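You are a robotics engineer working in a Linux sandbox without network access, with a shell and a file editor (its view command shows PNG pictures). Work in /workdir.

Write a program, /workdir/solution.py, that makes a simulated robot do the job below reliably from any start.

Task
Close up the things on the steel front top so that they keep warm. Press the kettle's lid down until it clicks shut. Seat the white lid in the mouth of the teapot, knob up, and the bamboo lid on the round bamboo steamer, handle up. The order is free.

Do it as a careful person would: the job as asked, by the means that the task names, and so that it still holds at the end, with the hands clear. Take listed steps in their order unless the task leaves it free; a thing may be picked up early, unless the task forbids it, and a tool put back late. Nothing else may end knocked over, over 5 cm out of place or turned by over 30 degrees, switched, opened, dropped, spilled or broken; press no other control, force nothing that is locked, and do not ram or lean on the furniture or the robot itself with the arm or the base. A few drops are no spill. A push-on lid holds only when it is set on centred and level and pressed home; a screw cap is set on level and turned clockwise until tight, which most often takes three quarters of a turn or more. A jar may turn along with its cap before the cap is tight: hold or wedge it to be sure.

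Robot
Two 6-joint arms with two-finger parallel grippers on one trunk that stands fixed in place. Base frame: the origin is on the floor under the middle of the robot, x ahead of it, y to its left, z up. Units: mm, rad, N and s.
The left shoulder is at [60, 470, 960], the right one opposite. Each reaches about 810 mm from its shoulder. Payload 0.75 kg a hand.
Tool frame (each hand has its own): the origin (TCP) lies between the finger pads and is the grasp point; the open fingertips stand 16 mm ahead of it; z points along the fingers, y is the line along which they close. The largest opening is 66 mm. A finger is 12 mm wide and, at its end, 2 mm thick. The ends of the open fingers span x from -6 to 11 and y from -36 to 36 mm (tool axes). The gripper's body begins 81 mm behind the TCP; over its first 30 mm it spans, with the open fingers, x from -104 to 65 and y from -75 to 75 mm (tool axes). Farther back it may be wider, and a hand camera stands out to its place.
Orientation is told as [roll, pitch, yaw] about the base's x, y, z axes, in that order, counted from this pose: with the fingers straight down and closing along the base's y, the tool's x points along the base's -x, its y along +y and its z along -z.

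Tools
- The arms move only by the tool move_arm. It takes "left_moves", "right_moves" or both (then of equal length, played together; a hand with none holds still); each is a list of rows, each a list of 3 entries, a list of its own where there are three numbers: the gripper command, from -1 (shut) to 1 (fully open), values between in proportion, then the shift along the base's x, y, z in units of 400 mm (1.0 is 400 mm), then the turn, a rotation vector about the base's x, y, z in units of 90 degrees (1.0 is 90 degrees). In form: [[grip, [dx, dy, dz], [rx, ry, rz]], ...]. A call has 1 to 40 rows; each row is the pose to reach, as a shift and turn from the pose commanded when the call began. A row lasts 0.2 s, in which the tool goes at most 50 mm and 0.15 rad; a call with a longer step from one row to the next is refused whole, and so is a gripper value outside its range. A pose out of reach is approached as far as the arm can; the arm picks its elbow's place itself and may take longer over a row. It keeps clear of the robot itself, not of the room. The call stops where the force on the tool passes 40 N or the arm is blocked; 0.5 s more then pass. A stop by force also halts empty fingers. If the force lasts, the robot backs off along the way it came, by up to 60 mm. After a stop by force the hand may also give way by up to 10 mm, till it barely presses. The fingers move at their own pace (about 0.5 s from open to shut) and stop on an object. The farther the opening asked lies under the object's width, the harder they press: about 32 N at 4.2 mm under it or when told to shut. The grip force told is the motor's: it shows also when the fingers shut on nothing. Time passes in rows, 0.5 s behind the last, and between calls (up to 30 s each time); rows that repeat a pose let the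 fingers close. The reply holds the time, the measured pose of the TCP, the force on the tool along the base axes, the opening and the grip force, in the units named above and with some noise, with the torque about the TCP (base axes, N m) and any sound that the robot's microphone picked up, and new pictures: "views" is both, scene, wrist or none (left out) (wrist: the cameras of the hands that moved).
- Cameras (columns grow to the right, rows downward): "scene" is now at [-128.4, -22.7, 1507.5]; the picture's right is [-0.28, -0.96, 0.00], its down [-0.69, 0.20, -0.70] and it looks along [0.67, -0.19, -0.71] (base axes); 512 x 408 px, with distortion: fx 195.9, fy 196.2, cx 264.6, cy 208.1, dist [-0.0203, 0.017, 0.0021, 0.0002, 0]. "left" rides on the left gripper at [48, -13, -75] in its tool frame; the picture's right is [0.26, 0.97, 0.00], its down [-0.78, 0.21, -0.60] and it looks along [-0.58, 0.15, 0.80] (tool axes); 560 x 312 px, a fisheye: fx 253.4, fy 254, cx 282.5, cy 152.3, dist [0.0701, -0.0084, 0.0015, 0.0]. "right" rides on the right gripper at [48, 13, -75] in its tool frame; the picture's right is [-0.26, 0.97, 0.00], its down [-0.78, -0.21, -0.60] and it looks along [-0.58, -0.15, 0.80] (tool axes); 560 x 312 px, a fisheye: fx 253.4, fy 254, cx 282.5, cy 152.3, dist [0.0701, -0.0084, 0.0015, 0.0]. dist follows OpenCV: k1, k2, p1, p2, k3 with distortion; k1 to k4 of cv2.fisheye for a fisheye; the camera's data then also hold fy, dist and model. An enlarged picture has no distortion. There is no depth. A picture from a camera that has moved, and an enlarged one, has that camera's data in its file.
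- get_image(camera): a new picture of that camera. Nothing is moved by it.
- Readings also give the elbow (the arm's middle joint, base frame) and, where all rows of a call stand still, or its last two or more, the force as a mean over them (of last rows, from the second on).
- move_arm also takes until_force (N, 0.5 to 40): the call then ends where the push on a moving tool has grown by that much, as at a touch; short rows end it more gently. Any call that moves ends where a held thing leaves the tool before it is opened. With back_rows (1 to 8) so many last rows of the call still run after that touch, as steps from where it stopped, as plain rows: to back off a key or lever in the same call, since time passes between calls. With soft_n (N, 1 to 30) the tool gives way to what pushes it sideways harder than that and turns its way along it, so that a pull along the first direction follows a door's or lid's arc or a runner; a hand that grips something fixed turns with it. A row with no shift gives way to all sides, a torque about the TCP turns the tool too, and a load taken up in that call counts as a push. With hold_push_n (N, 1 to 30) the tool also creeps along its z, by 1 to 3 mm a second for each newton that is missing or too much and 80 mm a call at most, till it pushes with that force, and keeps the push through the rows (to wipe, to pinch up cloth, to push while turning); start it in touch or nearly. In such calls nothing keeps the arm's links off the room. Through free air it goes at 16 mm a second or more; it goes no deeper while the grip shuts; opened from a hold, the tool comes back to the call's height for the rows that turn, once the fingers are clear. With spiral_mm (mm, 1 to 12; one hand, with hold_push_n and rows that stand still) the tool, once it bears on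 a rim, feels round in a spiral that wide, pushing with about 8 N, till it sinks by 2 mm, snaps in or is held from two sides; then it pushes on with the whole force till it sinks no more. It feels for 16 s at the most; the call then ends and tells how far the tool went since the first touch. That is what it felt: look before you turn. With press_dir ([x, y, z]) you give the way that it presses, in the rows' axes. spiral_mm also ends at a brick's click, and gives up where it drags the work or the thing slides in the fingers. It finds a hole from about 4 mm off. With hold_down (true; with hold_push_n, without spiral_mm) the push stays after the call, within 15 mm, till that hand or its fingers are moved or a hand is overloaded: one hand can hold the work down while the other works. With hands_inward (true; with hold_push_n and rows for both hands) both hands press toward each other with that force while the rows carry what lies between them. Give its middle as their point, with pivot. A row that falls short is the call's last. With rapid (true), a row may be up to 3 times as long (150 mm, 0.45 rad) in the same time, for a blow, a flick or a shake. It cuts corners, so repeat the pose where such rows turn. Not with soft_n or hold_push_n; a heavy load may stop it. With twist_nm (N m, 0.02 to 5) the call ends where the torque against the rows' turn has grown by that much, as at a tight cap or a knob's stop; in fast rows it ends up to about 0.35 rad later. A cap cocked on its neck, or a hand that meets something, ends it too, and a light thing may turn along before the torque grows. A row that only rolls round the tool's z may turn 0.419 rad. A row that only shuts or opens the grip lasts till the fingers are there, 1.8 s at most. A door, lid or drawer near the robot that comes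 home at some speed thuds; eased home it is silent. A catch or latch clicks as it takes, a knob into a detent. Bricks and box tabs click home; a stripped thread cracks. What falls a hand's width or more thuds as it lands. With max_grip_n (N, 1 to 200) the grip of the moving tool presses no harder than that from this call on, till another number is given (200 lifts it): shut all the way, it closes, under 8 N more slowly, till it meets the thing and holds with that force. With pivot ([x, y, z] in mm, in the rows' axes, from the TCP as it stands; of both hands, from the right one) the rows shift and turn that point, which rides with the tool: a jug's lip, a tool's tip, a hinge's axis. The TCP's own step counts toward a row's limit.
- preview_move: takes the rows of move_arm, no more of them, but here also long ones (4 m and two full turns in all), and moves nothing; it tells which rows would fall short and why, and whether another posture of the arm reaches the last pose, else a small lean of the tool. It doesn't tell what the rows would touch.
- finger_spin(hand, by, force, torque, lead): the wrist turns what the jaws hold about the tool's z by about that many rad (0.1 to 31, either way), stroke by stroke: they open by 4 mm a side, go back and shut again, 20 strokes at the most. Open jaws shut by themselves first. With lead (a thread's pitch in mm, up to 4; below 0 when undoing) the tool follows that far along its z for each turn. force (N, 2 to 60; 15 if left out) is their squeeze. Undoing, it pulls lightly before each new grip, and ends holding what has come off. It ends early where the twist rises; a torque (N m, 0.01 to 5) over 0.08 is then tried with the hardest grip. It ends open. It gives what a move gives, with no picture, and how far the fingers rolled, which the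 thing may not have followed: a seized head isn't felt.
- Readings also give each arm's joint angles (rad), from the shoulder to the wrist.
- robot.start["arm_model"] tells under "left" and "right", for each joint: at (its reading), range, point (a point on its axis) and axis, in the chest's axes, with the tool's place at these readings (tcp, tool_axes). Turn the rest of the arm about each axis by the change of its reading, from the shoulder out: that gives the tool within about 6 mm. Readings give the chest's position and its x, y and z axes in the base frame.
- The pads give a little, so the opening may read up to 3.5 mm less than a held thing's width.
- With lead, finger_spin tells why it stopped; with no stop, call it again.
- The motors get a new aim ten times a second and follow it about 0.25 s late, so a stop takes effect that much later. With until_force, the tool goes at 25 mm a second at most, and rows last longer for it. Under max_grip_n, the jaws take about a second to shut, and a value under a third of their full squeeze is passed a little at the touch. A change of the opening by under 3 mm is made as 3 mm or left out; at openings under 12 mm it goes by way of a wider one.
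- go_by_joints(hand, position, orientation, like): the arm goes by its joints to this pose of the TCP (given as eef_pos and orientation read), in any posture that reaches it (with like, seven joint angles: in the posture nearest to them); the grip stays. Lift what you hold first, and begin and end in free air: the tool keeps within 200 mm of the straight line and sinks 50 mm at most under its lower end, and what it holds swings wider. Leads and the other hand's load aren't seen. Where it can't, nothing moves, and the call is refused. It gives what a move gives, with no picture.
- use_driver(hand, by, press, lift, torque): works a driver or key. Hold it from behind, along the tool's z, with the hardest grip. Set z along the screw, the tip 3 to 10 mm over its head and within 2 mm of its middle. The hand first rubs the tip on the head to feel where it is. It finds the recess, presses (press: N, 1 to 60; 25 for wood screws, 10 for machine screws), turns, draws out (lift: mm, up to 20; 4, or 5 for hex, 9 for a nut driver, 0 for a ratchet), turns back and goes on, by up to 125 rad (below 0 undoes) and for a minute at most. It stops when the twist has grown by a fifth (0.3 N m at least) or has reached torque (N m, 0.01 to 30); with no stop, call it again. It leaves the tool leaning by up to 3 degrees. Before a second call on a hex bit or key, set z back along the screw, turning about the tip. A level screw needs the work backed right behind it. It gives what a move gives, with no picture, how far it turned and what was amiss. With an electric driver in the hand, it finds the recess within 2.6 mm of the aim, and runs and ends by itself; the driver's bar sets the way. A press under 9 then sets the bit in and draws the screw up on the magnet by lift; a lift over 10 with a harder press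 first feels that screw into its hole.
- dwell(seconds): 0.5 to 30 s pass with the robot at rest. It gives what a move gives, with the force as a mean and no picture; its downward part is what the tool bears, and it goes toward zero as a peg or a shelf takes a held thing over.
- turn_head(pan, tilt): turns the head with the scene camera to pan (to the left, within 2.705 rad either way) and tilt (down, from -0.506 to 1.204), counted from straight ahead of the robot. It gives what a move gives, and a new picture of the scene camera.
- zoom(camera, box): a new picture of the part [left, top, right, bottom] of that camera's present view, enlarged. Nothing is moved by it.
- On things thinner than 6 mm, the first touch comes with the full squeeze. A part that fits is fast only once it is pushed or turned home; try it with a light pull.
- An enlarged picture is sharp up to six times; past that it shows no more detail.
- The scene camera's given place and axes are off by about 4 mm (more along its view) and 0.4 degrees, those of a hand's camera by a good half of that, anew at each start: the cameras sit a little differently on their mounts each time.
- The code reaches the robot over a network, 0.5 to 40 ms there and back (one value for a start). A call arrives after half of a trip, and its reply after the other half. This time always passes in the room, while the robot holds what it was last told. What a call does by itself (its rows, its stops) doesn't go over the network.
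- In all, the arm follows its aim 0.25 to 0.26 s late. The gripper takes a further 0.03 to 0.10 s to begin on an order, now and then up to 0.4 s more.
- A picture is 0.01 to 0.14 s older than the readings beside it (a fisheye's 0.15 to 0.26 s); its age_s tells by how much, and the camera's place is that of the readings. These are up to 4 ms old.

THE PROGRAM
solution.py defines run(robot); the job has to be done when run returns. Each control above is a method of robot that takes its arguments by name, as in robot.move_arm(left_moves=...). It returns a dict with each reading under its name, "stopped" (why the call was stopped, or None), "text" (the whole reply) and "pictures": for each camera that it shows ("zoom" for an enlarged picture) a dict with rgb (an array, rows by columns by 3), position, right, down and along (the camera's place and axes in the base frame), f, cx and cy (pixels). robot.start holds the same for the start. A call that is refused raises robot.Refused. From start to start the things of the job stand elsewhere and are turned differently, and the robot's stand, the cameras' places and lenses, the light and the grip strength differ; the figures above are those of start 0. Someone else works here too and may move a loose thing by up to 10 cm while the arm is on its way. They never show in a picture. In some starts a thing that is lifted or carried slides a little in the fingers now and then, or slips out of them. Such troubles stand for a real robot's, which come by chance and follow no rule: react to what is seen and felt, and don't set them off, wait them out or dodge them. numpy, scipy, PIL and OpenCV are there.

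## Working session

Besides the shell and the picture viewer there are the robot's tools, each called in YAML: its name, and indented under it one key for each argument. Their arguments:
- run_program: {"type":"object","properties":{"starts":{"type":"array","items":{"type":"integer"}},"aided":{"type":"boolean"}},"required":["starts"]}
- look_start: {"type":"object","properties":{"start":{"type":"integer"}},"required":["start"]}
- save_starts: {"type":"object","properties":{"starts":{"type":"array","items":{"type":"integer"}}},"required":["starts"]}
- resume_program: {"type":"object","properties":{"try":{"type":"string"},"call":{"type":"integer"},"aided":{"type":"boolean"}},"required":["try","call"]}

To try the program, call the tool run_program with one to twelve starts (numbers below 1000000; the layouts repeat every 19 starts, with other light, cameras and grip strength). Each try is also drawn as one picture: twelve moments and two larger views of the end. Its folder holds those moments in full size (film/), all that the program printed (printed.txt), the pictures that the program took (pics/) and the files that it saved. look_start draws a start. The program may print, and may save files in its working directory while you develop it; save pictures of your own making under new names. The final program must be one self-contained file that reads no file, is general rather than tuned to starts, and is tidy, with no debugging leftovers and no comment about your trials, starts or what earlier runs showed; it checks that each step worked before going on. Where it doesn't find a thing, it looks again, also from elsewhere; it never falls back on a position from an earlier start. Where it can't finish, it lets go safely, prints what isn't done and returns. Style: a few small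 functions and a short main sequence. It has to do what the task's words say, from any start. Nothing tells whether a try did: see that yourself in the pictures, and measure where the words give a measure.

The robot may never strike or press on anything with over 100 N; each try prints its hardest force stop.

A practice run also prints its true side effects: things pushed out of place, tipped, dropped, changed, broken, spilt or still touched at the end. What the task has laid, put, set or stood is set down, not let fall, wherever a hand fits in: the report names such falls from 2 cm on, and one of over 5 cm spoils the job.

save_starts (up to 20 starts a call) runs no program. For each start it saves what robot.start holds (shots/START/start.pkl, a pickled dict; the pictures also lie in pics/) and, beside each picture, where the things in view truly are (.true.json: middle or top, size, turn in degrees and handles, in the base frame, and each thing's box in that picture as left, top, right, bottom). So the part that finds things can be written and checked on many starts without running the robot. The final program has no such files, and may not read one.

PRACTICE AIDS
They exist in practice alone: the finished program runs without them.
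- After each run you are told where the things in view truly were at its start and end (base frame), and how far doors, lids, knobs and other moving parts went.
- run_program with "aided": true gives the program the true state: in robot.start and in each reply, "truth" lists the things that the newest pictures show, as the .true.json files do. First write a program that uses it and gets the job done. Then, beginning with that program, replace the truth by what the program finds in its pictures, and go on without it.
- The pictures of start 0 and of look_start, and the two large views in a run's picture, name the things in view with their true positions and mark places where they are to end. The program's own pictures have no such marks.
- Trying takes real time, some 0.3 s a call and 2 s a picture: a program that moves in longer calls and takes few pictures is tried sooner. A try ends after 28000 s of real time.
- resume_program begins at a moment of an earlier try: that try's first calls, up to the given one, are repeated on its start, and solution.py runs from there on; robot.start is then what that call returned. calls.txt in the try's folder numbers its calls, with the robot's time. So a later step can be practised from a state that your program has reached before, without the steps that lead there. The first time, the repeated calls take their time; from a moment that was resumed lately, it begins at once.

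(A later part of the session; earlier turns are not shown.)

```bash
cd /workdir && cat shapes.py core_m.py dev.py e4.py
```

```text
STRAP = [(-21, 38), (-16, 49), (-13, 51), (13, 51), (16, 49), (21, 38)]
WHITE_LID = Shape([(0, 0), (36.5, 0), (36.5, 7.5), (42, 7.5), (43, 8.5), (42.7, 10.2), (27.6, 17.8), (15, 21.3), (6.8, 23.2), (5, 26.3), (5.2, 29), (9.3, 33), (9.4, 36), (8.2, 38.8), (6.5, 40), (0, 40)])
TEAPOT = Shape([(0, 0), (42.8, 0), (47.5, 5.5), (59.5, 25.2), (68.5, 46), (70, 68.8), (64.8, 90.2), (58.9, 104.4), (43, 115), (42, 118.2), (40.2, 119), (38.5, 117.5), (39.5, 111.8), (60, 70), (0, 10)], creases=[11])
BAMBOO_LID = Shape([(0, 0), (90, 0), (90, 9), (100, 9), (100, 30), (96.3, 31.8), (60, 36), (0, 39)], wires=[[(x, y, z) for x, z in STRAP] for y in (-4, 4)])
STEAMER = Shape([(0, 0), (100, 0), (100, 12), (98.5, 13), (98.5, 58), (100, 59), (100, 70), (99, 71), (92.4, 71), (92, 20), (0, 20)], creases=[8])


TOOL_DOWN = np.diag([-1.0, 1.0, -1.0])


def aim(heading, tilt):
    """Tool axes for fingers that lean from straight down by tilt toward heading (rad)."""
    return Rotation.from_euler('yz', [-tilt, heading]).as_matrix() @ TOOL_DOWN


class Arm:
    def __init__(self, robot, side):
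        self.robot, self.side = robot, side
        self.reading, self.grip = robot.start, 1.0
        self.lean = np.eye(3)         # how the hand truly stands against its readings

    def read(self, name):
        return np.array(self.reading[f'{self.side}_{name}'])

    @property
    def place(self):
        return self.read('eef_pos')

    @property
    def axes(self):
        return self.lean @ Rotation.from_euler('xyz', self.read('orientation')).as_matrix() @ TOOL_DOWN

    def shift(self, shift, turn=np.zeros(3), pace=30.0, rest=0, **options):
        count = int(np.clip(np.ceil(max(np.linalg.norm(shift) / pace, np.linalg.norm(turn) / .11)), 1, 40 - rest))
        parts = np.minimum(np.arange(1, count + rest + 1) / count, 1)
        rows = [[self.grip, (k * np.array(shift) / 400).tolist(), (k * turn / (np.pi / 2)).tolist()] for k in parts]
        self.reading = self.robot.move_arm(**{f'{self.side}_moves': rows}, **options)
        return self.reading

    def go(self, place, axes=None, within=None, pace=30.0, **options):
        axes = self.axes if axes is None else axes
        gain, last = 1.0, np.inf
        for _ in range(12):
            self.shift(gain * (place - self.place), Rotation.from_matrix(axes @ self.axes.T).as_rotvec(), pace, **options)
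            miss = np.linalg.norm((place - self.place) * [1, 1, .5])
            if self.reading['stopped'] or within is None or miss < within:
                break
            gain, last = (min(gain + .75, 2.5) if .7 * last < miss < 5 else 1.0), miss
        return not self.reading['stopped']

    def set_grip(self, width, **options):
        self.grip = width / 33 - 1
        self.shift(np.zeros(3), **options)

    def view(self):
        view = View(self.robot.get_image(camera=self.side)['pictures'][self.side])
        view.turn(self.lean, self.place)
        return view

    def close_view(self, wide, place, half):
        centre, size = wide.project(place), half * wide.scale(place)
        box = np.r_[np.maximum(centre - size, 0), np.minimum(centre + size, wide.size)]
        view = View(self.robot.zoom(camera=self.side, box=[int(v) for v in box])['pictures']['zoom'])
        view.turn(self.lean, self.place)
        return view

    def level(self, thing):
        """Take a thing that stands upright as the measure of the hand's lean."""
        fix = swing(thing.axes[:, 2], UP)
        self.lean = fix @ self.lean
        return Thing(thing.shape, self.place + fix @ (thing.place - self.place), fix @ thing.axes, thing.match)


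def head_zoom(robot, head, place, half):
    centre, size = head.project(place), half * head.scale(place) * np.array([1.25, 1])
    box = np.r_[np.maximum(centre - size, 0), np.minimum(centre + size, head.size)]
    return View(robot.zoom(camera='scene', box=[int(v) for v in box])['pictures']['zoom'])


import pickle, json
np.set_printoptions(precision=1,suppress=True,linewidth=160)
class Logged:
    def __init__(s,robot):
        s.r=robot; s.start=robot.start; s.Refused=robot.Refused; s.n=0; s.log=[]; s.truth={t['name']:t for t in robot.start.get('truth',[])}; s.f=open('moves.txt','w')
    def __getattr__(s,name):
        def call(**k):
            r=getattr(s.r,name)(**k); s.n+=1
            for t in r.get('truth',[]) or []: s.truth[t['name']]=t
            s.log.append((s.n,name,k,{a:b for a,b in r.items() if a!='pictures'})); pickle.dump(s.log,open('log.pkl','wb'))
            for c,p in (r.get('pictures') or {}).items():
                cv2.imwrite(f'c{s.n:03d}.png',p['rgb'][:,:,::-1]); json.dump({a:(np.array(b).tolist()) for a,b in p.items() if a!='rgb'},open(f'c{s.n:03d}.json','w'))
            extra=[l for l in r['text'].split('\n') if not l.startswith(('left_','right_','time_s','chest','head','left joints','right joints'))]
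            line=f'{s.n} {name} '
            for h in ('left','right'):
                if h+'_moves' in k:
                    row=k[h+'_moves'][-1]
                    line+=f"{h} n{len(k[h+'_moves'])} g{row[0]:.2f} d{np.array(row[1])*400} w{np.array(row[2])*90} -> {r[h+'_eef_pos']} {np.degrees(r[h+'_orientation'])} F{r[h+'_contact_force']} w{r[h+'_grip_width']}/{r[h+'_gripper_force']} "
            line+=f"{ {a:b for a,b in k.items() if not a.endswith('moves')} or ''} {r['stopped'] or ''} {extra if name not in ('zoom','get_image') and extra else ''}"
            if r.get('truth') and name in('zoom','get_image'): line+=' '.join(f"{t['name']}:{t['centre']}/{t.get('tilt',t.get('now'))}" for t in r['truth'] if 'lid' in t['name'] or t['name'] in('teapot','bamboo steamer'))
            s.f.write(' '.join(line.split())+'\n'); s.f.flush()
            return r
        return call
    def note(s,*a):
        print(s.n,*a); s.f.write('   # '+' '.join(str(x) for x in a)+'\n'); s.f.flush()
def desc(t): return f"{t.place} tilt {t.tilt:.1f} {t.axes[:2,2]*57.3} match {t.match:.2f}"
def run(robot):
    robot=Logged(robot); T=robot.truth; N=robot.note
    head=View(robot.start['pictures']['scene']); L,R=Arm(robot,'left'),Arm(robot,'right')
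    foot=lambda n:np.r_[T[n]['centre'][:2],TOP]
    def look(arm,th,half=20):
        t=seek(arm.view(),th,half,(10,10,8,4)); N('look',desc(t)); t=arm.level(t); N('  ->',desc(t),'lean',np.degrees(Rotation.from_matrix(arm.lean).as_rotvec())); return t
    def pick(arm,th,h,heading,tilt,open_):
        ax=aim(heading,tilt); fw=np.array([np.cos(heading),np.sin(heading),0])
        arm.grip=1
        arm.go(th.place+UP*(h+150)-fw*70,ax)
        arm.go(th.place+UP*(h+45)-fw*70,ax,3); th=look(arm,th)
        arm.grip=open_/33-1
        arm.go(th.place+UP*(h+22)-fw*25,ax,2); th=look(arm,th,10)
        arm.go(th.place+UP*(h+10),ax,1.5,pace=8); 
        arm.go(th.place+UP*h,ax,1,pace=4); t2=look(arm,th,10)
        arm.set_grip(0); N('grip',arm.read('grip_width'),arm.read('gripper_force'))
        t=seek(arm.view(),t2,8,(5,5,5,5)); N('held',desc(t),t.place-arm.place)
        p=arm.place; arm.go(p+UP*60,pace=8); t.place+=arm.place-p
        t=seek(arm.view(),t,8,(5,5,5,5)); N('lifted',desc(t),t.place-arm.place)
        return t
    wl=pick(L,Thing(WHITE_LID,foot('teapot lid')),42,0,np.radians(40),45)
    L.go(np.array([380,60,980.]),pace=15,within=2)
    R.go(np.array([380,-250,1100.]),aim(np.radians(60),np.radians(40)))
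    R.go(np.array([380,-90,935.]),aim(np.radians(90),np.radians(50)),3)
    v=R.view(); R.close_view(v,L.place-UP*25,65)
    R.go(np.array([380,-90,980.]),aim(np.radians(90),np.radians(45)),3)
    v=R.view(); R.close_view(v,L.place-UP*25,65)
    R.go(np.array([380,-300,1050.]),aim(0,.3))
    yaw=np.radians((T['steamer lid']['yaw']+90)%180-90)
    bl=pick(R,Thing(BAMBOO_LID,foot('steamer lid')),60,yaw,np.radians(20),36)
    R.go(R.place+UP*80,pace=15)
    R.go(np.array([380,-250,1010.]),aim(0,np.radians(20)),2,pace=15)
    head_zoom(robot,head,R.place-UP*40,130)
    L.go(np.array([380,60,940.]),aim(np.radians(-80),np.radians(40)),3,pace=15)
    L.go(np.array([380,0,940.]),aim(np.radians(-80),np.radians(55)),3,pace=15)
    v=L.view(); L.close_view(v,R.place-UP*40,130)
```

View /workdir/start0/pics/000_scene.png

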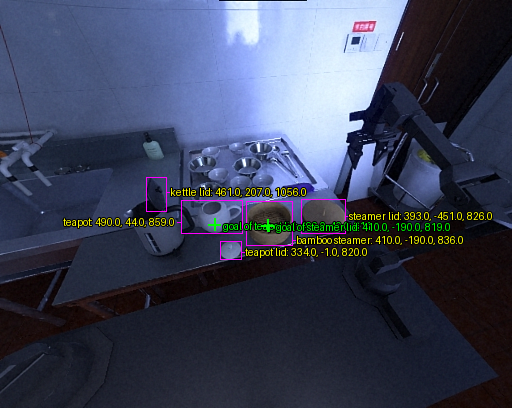

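```bash
cd /workdir && ls runs runs/007_start3 runs/007_start3/* | head -120; cat runs/007_start3/moves.txt | cut -c1-260; cat shots/3/pics/000_scene.true.json | head -150
```

```text
runs/007_start3/c004.json
runs/007_start3/c004.png
runs/007_start3/c012.json
runs/007_start3/c012.png
runs/007_start3/c021.json
runs/007_start3/c021.png
runs/007_start3/c023.json
runs/007_start3/c023.png
runs/007_start3/c025.json
runs/007_start3/c025.png
runs/007_start3/c036.json
runs/007_start3/c036.png
runs/007_start3/c037.json
runs/007_start3/c037.png
runs/007_start3/c040.json
runs/007_start3/c040.png
runs/007_start3/c041.json
runs/007_start3/c041.png
runs/007_start3/c047.json
runs/007_start3/c047.png
runs/007_start3/c054.json
runs/007_start3/c054.png
runs/007_start3/c068.json
runs/007_start3/c068.png
runs/007_start3/c070.json
runs/007_start3/c070.png
runs/007_start3/c072.json
runs/007_start3/c072.png
runs/007_start3/c084.json
runs/007_start3/c084.png
runs/007_start3/c089.json
runs/007_start3/c089.png
runs/007_start3/c090.json
runs/007_start3/c090.png
runs/007_start3/calls.txt
runs/007_start3/film.png
runs/007_start3/log.pkl
runs/007_start3/moves.txt
runs/007_start3/printed.txt
runs/007_start3/solution.py

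runs:
002_start1
003_start3
004_start3
005_start2
006_start3
007_start3

runs/007_start3:
c004.json
c004.png
c012.json
c012.png
c021.json
c021.png
c023.json
c023.png
c025.json
c025.png
c036.json
c036.png
c037.json
c037.png
c040.json
c040.png
c041.json
c041.png
c047.json
c047.png
c054.json
c054.png
c068.json
c068.png
c070.json
c070.png
c072.json
c072.png
c084.json
c084.png
c089.json
c089.png
c090.json
c090.png
calls.txt
film
film.png
log.pkl
moves.txt
pics
printed.txt
solution.py

runs/007_start3/film:
00_0s.png
01_6s.png
02_18s.png
03_24s.png
04_36s.png
05_42s.png
06_53s.png
07_59s.png
08_70s.png
09_75s.png
10_86s.png
11_89s.png

runs/007_start3/pics:
000_left.json
000_left.png
000_right.json
000_right.png
000_scene.json
000_scene.png
005_left.json
005_left.png
014_left.json
014_left.png
024_left.json
024_left.png
1 move_arm left n22 g1.00 d[ 130. -609.2 -185.1] w[ 1.2 -41. 0.4] -> [364.8, 67.5, 990.1] [ 1.5 -39.7 -0.7] F[-5.8, 13.9, -3.0] w65.9/0.0
2 move_arm left n4 g1.00 d[ 2.2 -2.5 -103.1] w[-1.1 -0.3 -0.3] -> [368.0, 60.6, 894.9] [ -0.6 -40.4 0.8] F[1.7, -3.0, 5.6] w65.9/0.0
3 move_arm left n1 g1.00 d[-1. 4.4 -7.9] w[ 0.5 0.4 -0.4] -> [365.2, 65.0, 885.1] [ -0.2 -40.1 0. ] F[0.5, -3.3, 5.2] w65.9/0.1
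4 get_image {'camera': 'left'} kettle lid:[561.0, 257.0, 1056.0]/81.8 teapot lid:[437.0, 65.0, 820.0]/0 teapot:[590.0, 94.0, 859.0]/0 steamer lid:[541.0, -428.0, 826.0]/0 bamboo steamer:[509.0, -163.0, 836.0]/0
   # look [438.8  69.2 792.5] tilt 0.6 [ 0.4 -0.4] match 0.79
   #   -> [439.4  68.5 793. ] tilt 0.0 [ 0. -0.] match 0.79 lean [-0.4 -0.4  0. ]
5 move_arm left n2 g0.36 d[ 49.2 3.5 -28.1] w[0.6 0.5 0.1] -> [411.6, 72.7, 852.5] [ 1.4 -39.2 -0.7] F[-7.7, 13.1, 3.5] w45.1/0.0
6 move_arm left n1 g0.36 d[ 2.8 -4.2 4.5] w[-0.6 -0.4 -0.2] -> [416.3, 68.1, 855.6] [ 1. -39.6 -0.9] F[-9.6, 13.8, 2.6] w45.1/0.0
7 move_arm left n1 g0.36 d[-1.9 0.4 1.4] w[-0.3 -0. 0.3] -> [417.1, 66.7, 856.1] [ 0.3 -39.9 -0.2] F[1.5, -4.8, 2.8] w45.1/0.0
8 move_arm left n1 g0.36 d[-4.7 3.2 1.6] w[ 0.2 0.3 -0. ] -> [412.6, 72.0, 849.4] [ 1.1 -39.3 -0.5] F[5.4, -8.5, -2.3] w45.1/0.1
9 move_arm left n1 g0.36 d[ 1.8 -3.5 7.6] w[-0.4 -0.3 -0.2] -> [411.1, 71.8, 849.4] [ 1.8 -38.7 -1.4] F[-1.3, 4.6, -5.0] w45.1/0.0
10 move_arm left n1 g0.36 d[ 3.3 -3.3 7.6] w[-1. -0.9 0.2] -> [413.6, 68.7, 853.2] [ 1.1 -39.4 -0.8] F[1.2, -2.9, -6.5] w45.1/0.1
11 move_arm left n1 g0.36 d[ 0.8 -0.2 3.8] w[-0.4 -0.2 0.1] -> [414.0, 68.5, 855.1] [ 0.8 -39.6 -0.5] F[0.0, 1.6, -9.3] w45.1/0.2
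12 get_image {'camera': 'left'} kettle lid:[561.0, 257.0, 1056.0]/81.8 teapot lid:[437.0, 65.0, 820.0]/0 teapot:[590.0, 94.0, 859.0]/0 steamer lid:[541.0, -428.0, 826.0]/0 bamboo steamer:[509.0, -163.0, 836.0]/0
   # look [440.8  66.7 797.3] tilt 0.3 [-0.1  0.3] match 0.91
   #   -> [440.6  67.  797.2] tilt 0.0 [-0.  0.] match 0.91 lean [-0.2 -0.2 -0. ]
13 move_arm left n4 g0.36 d[26.6 -1.5 -5.9] w[-0.4 -0.2 0. ] -> [442.1, 64.1, 869.6] [ -1.9 -41. 1.3] F[-9.8, 13.3, 2.6] w45.1/0.0
14 move_arm left n3 g0.36 d[ -1.5 2.9 -20.4] w[ 1.6 1.3 -0.1] -> [441.6, 66.1, 851.4] [ -0.3 -39.9 0.3] F[-6.8, 8.0, 4.0] w45.1/0.0
15 move_arm left n1 g0.36 d[-1. 0.9 -2.2] w[ 0.4 0.1 -0.1] -> [441.6, 65.0, 851.3] [ -0.6 -40. 0.3] F[-0.2, -1.8, 6.3] w45.1/0.2
16 move_arm left n1 g0.36 d[-1.7 3.5 -3.6] w[0.6 0.2 0.1] -> [439.9, 67.8, 847.7] [ 0.2 -39.6 -0.3] F[2.5, -2.8, 5.1] w45.1/0.0
17 move_arm left n3 g0.36 d[ 0.7 -0.8 -8.5] w[ 0. -0.2 0.2] -> [439.8, 68.9, 838.0] [ 0.8 -39.5 -0.5] F[-3.6, 4.3, 4.5] w45.1/0.1
18 move_arm left n1 g0.36 d[ 0.8 -1.9 1.2] w[-0.4 -0.3 0. ] -> [440.6, 68.5, 838.1] [ 0.3 -39.8 0. ] F[-3.9, 6.1, 4.7] w45.1/0.0
19 move_arm left n1 g0.36 d[ 0.1 -2.6 2. ] w[-0. -0. -0.2] -> [440.1, 65.8, 838.8] [ 0.1 -39.8 0.1] F[-7.8, 14.2, 2.4] w45.1/0.1
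20 move_arm left n1 g0.36 d[1.3 3. 1.1] w[ 0.1 0.1 -0.2] -> [440.6, 66.2, 838.7] [ 0.2 -39.7 0.2] F[3.1, -6.2, 1.3] w45.1/0.1
21 get_image {'camera': 'left'} kettle lid:[561.0, 257.0, 1056.0]/81.8 teapot lid:[437.0, 65.0, 820.0]/0 teapot:[590.0, 94.0, 859.0]/0 steamer lid:[541.0, -428.0, 826.0]/0 bamboo steamer:[509.0, -163.0, 836.0]/0
   # look [441.3  67.9 796.9] tilt 0.1 [0.1 0.1] match 0.85
   #   -> [441.3  68.  796.9] tilt 0.0 [0. 0.] match 0.85 lean [-0.1 -0.3 -0. ]
22 move_arm left n1 g-1.00 d[0. 0. 0.] w[0. 0. 0.] -> [441.9, 67.0, 839.1] [ 0.5 -39.9 -0.5] F[-0.2, 1.1, 1.7] w18.1/21.1
   # grip 18.1 21.1
23 get_image {'camera': 'left'} kettle lid:[561.0, 257.0, 1056.0]/81.8 teapot lid:[437.0, 62.0, 820.0]/0 teapot:[590.0, 94.0, 859.0]/0 steamer lid:[541.0, -428.0, 826.0]/0 bamboo steamer:[509.0, -163.0, 836.0]/0
   # held [441.1  64.9 796.8] tilt 0.1 [0.  0.1] match 0.74 [ -0.8  -2.1 -42.3]
24 move_arm left n8 g-1.00 d[ 0. 0. 60.] w[0. 0. 0.] -> [439.5, 70.5, 875.3] [ 2.9 -38.3 -2.1] F[-0.4, 0.6, -9.9] w18.1/20.7
25 get_image {'camera': 'left'} kettle lid:[561.0, 257.0, 1056.0]/81.8 teapot lid:[434.0, 67.0, 857.0]/2 teapot:[590.0, 94.0, 859.0]/0 steamer lid:[541.0, -428.0, 826.0]/0 bamboo steamer:[509.0, -163.0, 836.0]/0
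   # lifted [437.5  69.4 833.1] tilt 1.9 [ 1.3 -1.3] match 0.75 [ -2.   -1.1 -42.2]
26 move_arm left n9 g-1.00 d[-59.5 -10.5 104.7] w[0. 0. 0.] -> [383.1, 55.5, 981.7] [ 3. -38.7 -2. ] F[0.9, -0.4, -10.4] w18.1/21.4
27 move_arm left n1 g-1.00 d[-3.1 4.5 -1.7] w[-0. 0.5 -0.1] -> [381.4, 57.5, 986.3] [ 2.7 -38.7 -1.8] F[8.5, -19.7, -0.9] w18.1/21.4
28 move_arm left n1 g-1.00 d[ -2.4 4.4 -11. ] w[ 0.2 0.4 -0.1] -> [378.4, 61.6, 977.4] [ 2.9 -38.2 -2. ] F[7.6, -16.2, -2.1] w18.1/20.7
29 move_arm left n1 g-1.00 d[ 1.6 -1.6 2.6] w[-0. -0.1 -0.1] -> [377.9, 61.9, 978.1] [ 3.1 -38. -2.2] F[-1.9, 3.4, -9.3] w17.8/20.7
30 move_arm left n1 g-1.00 d[ 3.7 -3.3 3.3] w[-0.1 -0.3 0.1] -> [381.6, 59.6, 984.3] [ 2.2 -38.5 -1.6] F[-2.9, 6.9, -7.0] w17.6/21.4
31 move_arm left n1 g-1.00 d[ -4. 1. -10.7] w[0.6 0.2 0. ] -> [380.0, 60.8, 979.0] [ 2.2 -38.6 -1.5] F[4.5, -11.3, 0.8] w17.6/21.4
32 move_arm right n12 g1.00 d[ 79.1 220.3 -58.4] w[ 21. -36.6 57.6] -> [379.6, -252.9, 1100.5] [ -0.2 -40.1 59.9] F[1.0, -1.0, 6.3] w65.9/0.1
33 move_arm right n8 g1.00 d[ 0.4 162.9 -165.5] w[ 9.7 -2.4 30.2] -> [377.5, -89.7, 930.1] [ 1.1 -49.6 89.1] F[-10.0, -7.0, 1.1] w65.9/0.0
34 move_arm right n1 g1.00 d[ 2.5 -0.3 4.9] w[ 0.4 -0.7 0.1] -> [378.4, -87.5, 931.0] [ 0.8 -50. 89.6] F[-9.7, -5.3, -1.8] w65.9/0.0
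35 move_arm right n1 g1.00 d[ 2.8 -4.4 7. ] w[-0. -0.5 -0.2] -> [381.7, -91.3, 931.3] [ 0.5 -49.4 89.9] F[-5.1, -2.2, -6.1] w65.9/0.1
36 get_image {'camera': 'right'} kettle lid:[561.0, 257.0, 1056.0]/81.8 teapot lid:[374.0, 59.0, 961.0]/4 teapot:[590.0, 94.0, 859.0]/0 steamer lid:[541.0, -428.0, 826.0]/0 bamboo steamer:[509.0, -163.0, 836.0]/0
37 zoom {'camera': 'right', 'box': [247, 109, 383, 245]} kettle lid:[561.0, 257.0, 1056.0]/81.8 teapot lid:[374.0, 59.0, 961.0]/4 teapot:[590.0, 94.0, 859.0]/0 steamer lid:[541.0, -428.0, 826.0]/0 bamboo steamer:[509.0, -163.0, 836.0]/0
38 move_arm right n2 g1.00 d[-1.7 1.3 48.7] w[-4.4 -0.3 -0.2] -> [382.3, -91.5, 974.1] [ 0.6 -45.2 89.2] F[-0.4, -0.4, -8.1] w65.9/0.2
39 move_arm right n1 g1.00 d[-2.3 1.5 5.9] w[-0.2 -0.4 0.4] -> [380.1, -89.6, 980.1] [ 0.5 -44.5 89.8] F[0.1, 0.3, -8.4] w65.9/0.1
40 get_image {'camera': 'right'} kettle lid:[561.0, 257.0, 1056.0]/81.8 teapot lid:[374.0, 59.0, 961.0]/4 teapot:[590.0, 94.0, 859.0]/0 steamer lid:[541.0, -428.0, 826.0]/0 bamboo steamer:[509.0, -163.0, 836.0]/0
41 zoom {'camera': 'right', 'box': [238, 72, 374, 208]} kettle lid:[561.0, 257.0, 1056.0]/81.8 teapot lid:[374.0, 59.0, 961.0]/4 teapot:[590.0, 94.0, 859.0]/0 steamer lid:[541.0, -428.0, 826.0]/0 bamboo steamer:[509.0, -163.0, 836.0]/0
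42 move_arm right n15 g1.00 d[ -0.1 -210.4 69.9] w[-21.7 21.1 -88.2] -> [378.7, -297.1, 1061.9] [ -2.8 -17.5 2.7] F[-1.9, -0.3, -7.1] w65.9/0.0
43 move_arm right n6 g1.00 d[ 94.4 -114. -51.9] w[ 2.4 -2.8 -15.8] -> [469.3, -411.5, 1018.0] [ 0.1 -20.5 -14.5] F[-12.0, -1.4, -3.1] w65.9/0.1
44 move_arm right n4 g1.00 d[ 3.8 0.4 -113. ] w[0. 0.5 0.5] -> [477.9, -411.4, 909.8] [ 0.6 -20.5 -14.4] F[2.4, 0.9, 6.1] w65.9/0.1
45 move_arm right n1 g1.00 d[-4.8 0.3 -4.8] w[-0.4 0.6 0.2] -> [474.4, -413.7, 903.6] [ -0.1 -20.1 -14.3] F[1.8, -0.3, 6.1] w65.9/0.1
46 move_arm right n1 g1.00 d[-1.3 2.6 1.4] w[0.1 0.1 0.3] -> [472.5, -411.8, 901.7] [ -0.1 -19.8 -14.2] F[6.0, 1.4, 4.0] w65.9/0.1
47 get_image {'camera': 'right'} kettle lid:[561.0, 257.0, 1056.0]/81.8 teapot lid:[373.0, 59.0, 961.0]/4 teapot:[590.0, 94.0, 859.0]/0 steamer lid:[541.0, -428.0, 826.0]/0 bamboo steamer:[509.0, -163.0, 836.0]/0
   # look [ 535.8 -430.3  801.8] tilt 0.6 [0.6 0.1] match 0.72
   #   -> [ 536.9 -430.2  802.5] tilt 0.0 [0. 0.] match 0.72 lean [ 0.1 -0.6  0. ]
48 move_arm right n2 g0.09 d[ 40.1 -12.4 -17.2] w[-0. 0.4 0.2] -> [505.6, -423.0, 883.3] [ -0.5 -19.1 -13.4] F[-12.0, -1.1, 1.8] w35.9/0.0
49 move_arm right n1 g0.09 d[ 7. -1.2 1.2] w[ 0.2 -0.4 -0.4] -> [515.3, -424.1, 884.1] [ -0.1 -19.5 -13.7] F[-13.6, -1.7, -0.8] w35.9/0.0
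50 move_arm right n1 g0.09 d[-2.7 -0.1 0.4] w[-0.1 0.1 -0.3] -> [515.4, -424.5, 884.1] [ -0.1 -19.5 -13.8] F[3.1, 1.5, 3.2] w35.9/0.0
51 move_arm right n1 g0.09 d[-4.9 0.6 0.7] w[-0.1 0.1 -0.2] -> [511.2, -424.9, 880.1] [ -0.4 -19. -14.3] F[9.4, 0.7, 1.0] w35.9/0.0
52 move_arm right n1 g0.09 d[ 3.5 1.8 10.9] w[ 0.1 -0.4 0.4] -> [510.5, -424.4, 882.2] [ -0.7 -18.3 -13.9] F[-2.3, -0.7, -8.2] w35.9/0.0
53 move_arm right n1 g0.09 d[5.2 0.6 5.7] w[ 0.2 -1.2 0.1] -> [513.7, -422.8, 884.7] [ -0.4 -18.8 -13.7] F[-0.4, 0.0, -5.5] w35.9/0.0
54 get_image {'camera': 'right'} kettle lid:[561.0, 257.0, 1056.0]/81.8 teapot lid:[373.0, 58.0, 962.0]/4 teapot:[590.0, 94.0, 859.0]/0 steamer lid:[541.0, -428.0, 826.0]/0 bamboo steamer:[509.0, -163.0, 836.0]/0
   # look [ 539.4 -428.7  804.2] tilt 0.1 [0. 0.] match 0.61
   #   -> [ 539.5 -428.6  804.2] tilt 0.0 [0. 0.] match 0.61 lean [ 0.1 -0.7 -0. ]
55 move_arm right n4 g0.09 d[ 25.8 -5.8 -10.5] w[-0. -0.6 -0.2] -> [541.6, -425.9, 890.3] [ 0.6 -21. -13.9] F[-12.9, -0.7, 1.9] w35.9/0.0
56 move_arm right n3 g0.09 d[ -2.1 -2.7 -16.1] w[-0.4 1.7 -0.3] -> [541.5, -428.3, 875.8] [ -0.3 -20. -13.7] F[-7.9, -1.0, 2.9] w35.9/0.0
57 move_arm right n1 g0.09 d[-2. -0.3 -1.6] w[ 0.2 0.6 -0.2] -> [540.6, -428.5, 875.6] [ 0. -19.6 -14.2] F[-7.0, -0.7, 2.1] w35.9/0.1
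58 move_arm right n3 g0.09 d[ -1.1 -0.1 -11.4] w[-0.2 0.3 0.2] -> [540.6, -428.3, 865.5] [ -0.1 -19.2 -14.1] F[1.2, 1.3, 5.6] w35.9/0.1
59 move_arm right n1 g0.09 d[-1.1 -0.3 -1.3] w[-0.2 -0.1 0.1] -> [538.6, -430.6, 862.3] [ -0.7 -19.5 -14.1] F[3.9, 0.2, 5.5] w35.9/0.1
60 move_arm right n2 g0.09 d[1.5 3.5 3.4] w[0.4 0.1 0.3] -> [538.0, -429.1, 862.4] [ -0.5 -19. -13.8] F[-12.5, -3.0, -0.9] w35.9/0.1
61 move_arm right n2 g0.09 d[3.7 1.2 4.6] w[ 0.1 -0.4 -0. ] -> [541.1, -427.0, 866.5] [ -0.2 -19.1 -13.7] F[-12.0, -2.1, 0.0] w35.9/0.2
62 move_arm right n3 g0.09 d[-4. -4. -5.7] w[-0.2 -0.3 -0.2] -> [539.0, -428.1, 861.7] [ -0.3 -19.5 -13.6] F[6.4, 1.4, 3.1] w35.9/0.2
63 move_arm right n1 g0.09 d[ 0.5 -0.5 2.5] w[ 0.1 0.1 -0.2] -> [538.5, -428.0, 861.3] [ -0.2 -19.3 -13.7] F[-1.7, 0.4, -1.3] w35.9/0.1
64 move_arm right n2 g0.09 d[ 1.7 -1.1 5.1] w[-0.1 -0. -0.2] -> [537.7, -429.9, 861.8] [ -0.6 -19. -13.9] F[-8.0, -0.9, -4.4] w35.9/0.1
65 move_arm right n3 g0.09 d[4.5 3.2 6.1] w[ 0.2 -0.4 0.1] -> [543.2, -429.7, 870.2] [ -0.7 -19.2 -14.2] F[-9.2, -2.6, -3.8] w35.9/0.2
66 move_arm right n5 g0.09 d[ -9.3 2.7 -14.9] w[ 0.3 -0.3 0.4] -> [536.8, -427.0, 857.6] [ 0.3 -19.6 -14.2] F[9.9, 0.6, 0.2] w35.9/0.1
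67 move_arm right n5 g0.09 d[ 6.7 -4. 16.6] w[-0.5 0.3 0.1] -> [539.4, -427.9, 864.6] [ -0.5 -19. -13.8] F[-4.7, 1.5, -5.8] w35.9/0.0
68 get_image {'camera': 'right'} kettle lid:[561.0, 257.0, 1056.0]/81.8 teapot lid:[373.0, 58.0, 962.0]/4 teapot:[590.0, 94.0, 859.0]/0 steamer lid:[541.0, -428.0, 826.0]/0 bamboo steamer:[509.0, -163.0, 836.0]/0
   # look [ 538.8 -428.   804.2] tilt 0.5 [0.5 0. ] match 0.61
   #   -> [ 539.3 -428.   804.2] tilt 0.0 [0. 0.] match 0.61 lean [ 0.1 -1.1 -0. ]
69 move_arm right n1 g-1.00 d[0. 0. 0.] w[0. 0. 0.] -> [539.9, -428.4, 866.1] [ -0.4 -18.8 -13.8] F[-5.9, 0.1, 0.1] w7.3/21.1
   # grip 7.3 21.1
70 get_image {'camera': 'right'} kettle lid:[561.0, 257.0, 1056.0]/81.8 teapot lid:[373.0, 58.0, 962.0]/4 teapot:[590.0, 94.0, 859.0]/0 steamer lid:[541.0, -429.0, 826.0]/0 bamboo steamer:[509.0, -163.0, 836.0]/0
   # held [ 539.1 -429.   804.1] tilt 0.1 [0.  0.1] match 0.57 [ -0.8  -0.6 -62. ]
71 move_arm right n8 g-1.00 d[ 0. 0. 60.] w[0. 0. 0.] -> [541.3, -429.1, 918.4] [ -0.9 -17.9 -13.8] F[0.0, -1.2, -10.2] w7.3/20.8
72 get_image {'camera': 'right'} kettle lid:[561.0, 257.0, 1056.0]/81.8 teapot lid:[373.0, 58.0, 962.0]/4 teapot:[590.0, 94.0, 859.0]/0 steamer lid:[542.0, -430.0, 878.0]/1 bamboo steamer:[509.0, -163.0, 836.0]/0
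   # lifted [ 539.2 -429.8  856.4] tilt 1.0 [0.9 0.4] match 0.58 [ -2.1  -0.7 -62. ]
73 move_arm right n6 g-1.00 d[ 0. 0. 80.] w[0. 0. 0.] -> [545.1, -428.6, 999.0] [ -0.9 -17.9 -13.8] F[0.8, 0.7, -9.6] w7.3/21.3
74 move_arm right n17 g-1.00 d[-165.1 178.6 11. ] w[ 0.3 -1.1 14.1] -> [382.9, -249.9, 1021.5] [ -0.3 -20.1 0.1] F[10.4, 8.6, -0.4] w7.3/20.9
75 move_arm right n1 g-1.00 d[ -2.9 -0.1 -11.5] w[ 0.1 1.2 -0. ] -> [379.5, -251.1, 1015.1] [ -0.5 -19.5 0.1] F[6.9, 5.7, 3.1] w7.3/21.1
76 move_arm right n1 g-1.00 d[ 0.5 1.1 -5.1] w[0.3 0.6 0.1] -> [377.6, -248.9, 1011.4] [ 0.2 -19.1 0.2] F[4.8, 6.5, 4.7] w7.3/21.2
77 move_arm right n1 g-1.00 d[ 4.2 -1.9 -2.4] w[-0.3 0.2 -0.3] -> [381.3, -251.6, 1010.9] [ 0.5 -19.3 0. ] F[-2.7, -0.8, -1.3] w7.3/20.8
78 move_arm right n1 g-1.00 d[-3.3 4. -2.2] w[-0.6 0.4 -0.2] -> [377.4, -247.5, 1007.9] [ 0.1 -19.1 -0.3] F[-6.8, -9.0, -5.4] w7.3/20.8
79 move_arm right n1 g-1.00 d[ 6.5 -6.2 5.3] w[-0.2 0.2 0.3] -> [382.4, -254.4, 1010.1] [ -0.5 -18.5 0.4] F[-9.6, -6.7, -7.0] w7.3/20.8
80 move_arm right n1 g-1.00 d[-2.4 4.4 -0.1] w[ 0.4 -0.4 -0.2] -> [381.9, -251.0, 1012.0] [ -0.1 -18.7 -0.3] F[-8.9, -8.8, -6.3] w7.3/21.6
81 move_arm right n1 g-1.00 d[-1.9 1. -2. ] w[-0. -0.1 0.3] -> [381.4, -248.9, 1012.0] [ -0.1 -19. 0.1] F[3.2, 1.4, 4.2] w7.3/20.7
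82 move_arm right n1 g-1.00 d[-2.4 -1.9 -3.5] w[-0. 0.1 -0.1] -> [379.2, -250.6, 1005.9] [ -0.4 -18.6 0.2] F[5.9, 4.2, 4.5] w7.3/21.2
83 move_arm right n1 g-1.00 d[ 2. 1.5 10.3] w[ 0.2 -0.3 -0. ] -> [379.7, -250.8, 1011.7] [ -0.7 -18.5 0.2] F[-4.2, -3.5, -7.0] w7.3/20.9
84 zoom {'camera': 'scene', 'box': [279, 201, 392, 291]} kettle lid:[561.0, 257.0, 1056.0]/81.8 teapot lid:[373.0, 58.0, 963.0]/4 teapot:[590.0, 94.0, 859.0]/0 steamer lid:[379.0, -249.0, 971.0]/1 bamboo steamer:[509.0, -163.0, 836.0]/0
85 move_arm left n13 g-1.00 d[ 0. -0.8 -39. ] w[ -2.1 0.2 -79.9] -> [376.6, 62.3, 946.8] [ -2.2 -39.8 -79. ] F[-12.1, 10.0, -1.6] w17.6/21.0
86 move_arm left n1 g-1.00 d[ 3.4 -2.3 -6.8] w[ 0.2 -1.4 0.4] -> [380.5, 60.2, 942.0] [ -1.1 -39.9 -79.4] F[-8.3, 8.7, 1.3] w17.6/20.8
87 move_arm left n5 g-1.00 d[ -0.5 -60.2 -2. ] w[-14.6 -3.1 0.2] -> [382.4, 1.4, 937.7] [ 0.3 -54.2 -80.1] F[-9.7, 11.7, 1.7] w17.6/20.7
88 move_arm left n1 g-1.00 d[-2.4 -1.4 2.3] w[-0.7 0.3 -0.1] -> [382.3, -1.2, 939.6] [ -0.3 -55.1 -79.5] F[-1.7, 1.1, 2.6] w17.3/21.0
89 get_image {'camera': 'left'} kettle lid:[561.0, 257.0, 1056.0]/81.8 teapot lid:[379.0, -6.0, 920.0]/12 teapot:[590.0, 94.0, 859.0]/0 steamer lid:[380.0, -248.0, 974.0]/1 bamboo steamer:[509.0, -163.0, 836.0]/0
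90 zoom {'camera': 'left', 'box': [116, 58, 312, 254]} kettle lid:[561.0, 257.0, 1056.0]/81.8 teapot lid:[379.0, -6.0, 920.0]/12 teapot:[590.0, 94.0, 859.0]/0 steamer lid:[380.0, -248.0, 974.0]/1 bamboo steamer:[509.0, -163.0, 836.0]/0
{"time_s": 0.0, "things": [{"name": "kettle lid", "centre": [561.0, 257.0, 1056.0], "handles": [[560.0, 236.0, 1076.0]], "moves": "turns", "axis": [1.0, 0.0, 0.0], "pivot": [560.0, 248.0, 999.0], "now": 81.8, "shut_open": [0.0, 82.0], "box": [143, 172, 164, 212]}, {"name": "teapot lid", "centre": [437.0, 65.0, 820.0], "size": [86.0, 86.0, 40.0], "yaw": -113.0, "tilt": 0, "foot_top_z": [800.0, 840.0], "handles": [[437.0, 65.0, 836.0]], "box": [213, 264, 240, 287]}, {"name": "teapot", "centre": [590.0, 94.0, 859.0], "size": [253.0, 140.0, 119.0], "yaw": -90.0, "tilt": 0, "foot_top_z": [800.0, 919.0], "handles": [[590.0, -27.0, 868.0]], "box": [179, 211, 253, 252]}, {"name": "steamer lid", "centre": [541.0, -428.0, 826.0], "size": [200.0, 200.0, 51.0], "yaw": 166.0, "tilt": 0, "foot_top_z": [800.0, 851.0], "handles": [[541.0, -428.0, 850.0]], "box": [335, 220, 393, 263]}, {"name": "bamboo steamer", "centre": [509.0, -163.0, 836.0], "size": [200.0, 200.0, 71.0], "yaw": 0.0, "tilt": 0, "foot_top_z": [800.0, 871.0], "box": [264, 221, 324, 278]}]}
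```

```bash
cd /workdir && cat mont.py && cd runs/007_start3 && python3 ../../mont.py ../../m.png 3 c012.png c023.png c036.png c037.png c041.png c084.png c054.png c070.png c072.png && cat ../../kin.py ../../kin2.py
```

```text
import sys,cv2,numpy as np
out=sys.argv[1]; cols=int(sys.argv[2]); fs=sys.argv[3:]
ims=[cv2.imread(f) for f in fs]
rows=[]
W=max(i.shape[1] for i in ims)
for r in range(0,len(ims),cols):
    H=max(i.shape[0] for i in ims[r:r+cols]); M=np.zeros((H,W*cols,3),np.uint8)
    for k,(i,f) in enumerate(zip(ims[r:r+cols],fs[r:r+cols])):
        g=np.percentile(i,98)
        if g<200: i=(255*np.clip(i/g,0,1)**0.8).astype(np.uint8)
        M[:i.shape[0],k*W:k*W+i.shape[1]]=i
        cv2.putText(M,f.split('/')[-1][:-4],(k*W+3,12),0,0.4,(0,255,255),1)
    rows.append(M)
cv2.imwrite(out,np.vstack(rows))
import numpy as np, pickle
from scipy.spatial.transform import Rotation as Rot
np.set_printoptions(precision=2,suppress=True,linewidth=170)
R0=np.diag([-1.,1,-1])
JJ=[0,1,3,4,5,6]
def fk(m,q):
    R=np.eye(3); t=np.array([0,0,960.]); ax=[]; pt=[]
    for j in JJ:
        a=np.array(m['axis'][j]); a=a/np.linalg.norm(a); p=np.array(m['point'][j]); ax.append(R@a); pt.append(R@p+t)
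        Q=Rot.from_rotvec(a*(q[j]-m['at'][j])).as_matrix(); t=t+R@(p-Q@p); R=R@Q
    P=R@np.array(m['tcp'])+t; ax=np.array(ax); pt=np.array(pt)
    return P,R@np.array(m['tool_axes']).T,np.vstack([np.cross(ax,P-pt).T,ax.T]),pt
if __name__=='__main__':
    import sys
    st=pickle.load(open('shots/3/start.pkl','rb')); h='left'; m=st['arm_model'][h]
    log=pickle.load(open('runs/006_start3/log.pkl','rb'))
    p=np.array(st[h+'_eef_pos']); R=Rot.from_euler('xyz',st[h+'_orientation']).as_matrix()@R0
    qp=None
    for n,name,k,r in log:
        if name=='move_arm':
            row=k[h+'_moves'][-1]; p=p+np.array(row[1])*400; R=Rot.from_rotvec(np.array(row[2])*np.pi/2).as_matrix()@R
        q=np.array(r[h+'_joint angles']); P,Rf,J,_=fk(m,q)
        pm=np.array(r[h+'_eef_pos']); Rm=Rot.from_euler('xyz',r[h+'_orientation']).as_matrix()@R0
        e=np.linalg.solve(J,np.r_[p-pm,Rot.from_matrix(R@Rm.T).as_rotvec()])
        tau=J.T@np.r_[np.array(r[h+'_contact_force'])/1000,r[h+'_wrist_torque']]
        print(n,'dq',np.round((q-qp)[JJ]*1000).astype(int) if qp is not None else q,'e',np.round(e*1000).astype(int),'tau',tau,'fk',np.round(P-pm,1)); qp=q
from kin import *
import sys
def ik(m,q,p,R):
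    q=q.copy()
    for i in range(8):
        P,Rf,J,_=fk(m,q); q[JJ]+=np.linalg.solve(J,np.r_[p-P,Rot.from_matrix(R@Rf.T).as_rotvec()])
    return q
def seq(run,start,h):
    st=pickle.load(open(f'shots/{start%19}/start.pkl','rb')); m=st['arm_model'][h]
    log=pickle.load(open(f'runs/{run}/log.pkl','rb'))
    p=np.array(st[h+'_eef_pos']); R=R0.copy(); qp=None; out=[]
    for n,name,k,r in log:
        if name!='move_arm' or h+'_moves' not in k: continue
        row=k[h+'_moves'][-1]; p=p+np.array(row[1])*400; R=Rot.from_rotvec(np.array(row[2])*np.pi/2).as_matrix()@R
        q=np.array(r[h+'_joint angles']); q=ik(m,q,np.array(r[h+'_eef_pos']),Rot.from_euler('xyz',r[h+'_orientation']).as_matrix()@R0)
        qc=ik(m,q,p,R)
        if qp is not None: out.append((n,(qc-qcp)[JJ]*1000,(q-qp)[JJ]*1000,(qc-q)[JJ]*1000,r[h+'_contact_force']))
        qp=q;qcp=qc
    return out
if __name__=='__main__':
  for run,h in (('007_start3','left'),('007_start3','right')):
    print(run,h)
    for n,dc,dq,e,F in seq(run,3,h): print(f'{n:3d} ',' | '.join(f'{a:5.0f}{b:5.0f}{c:4.0f}' for a,b,c in zip(dc,dq,e)))
```

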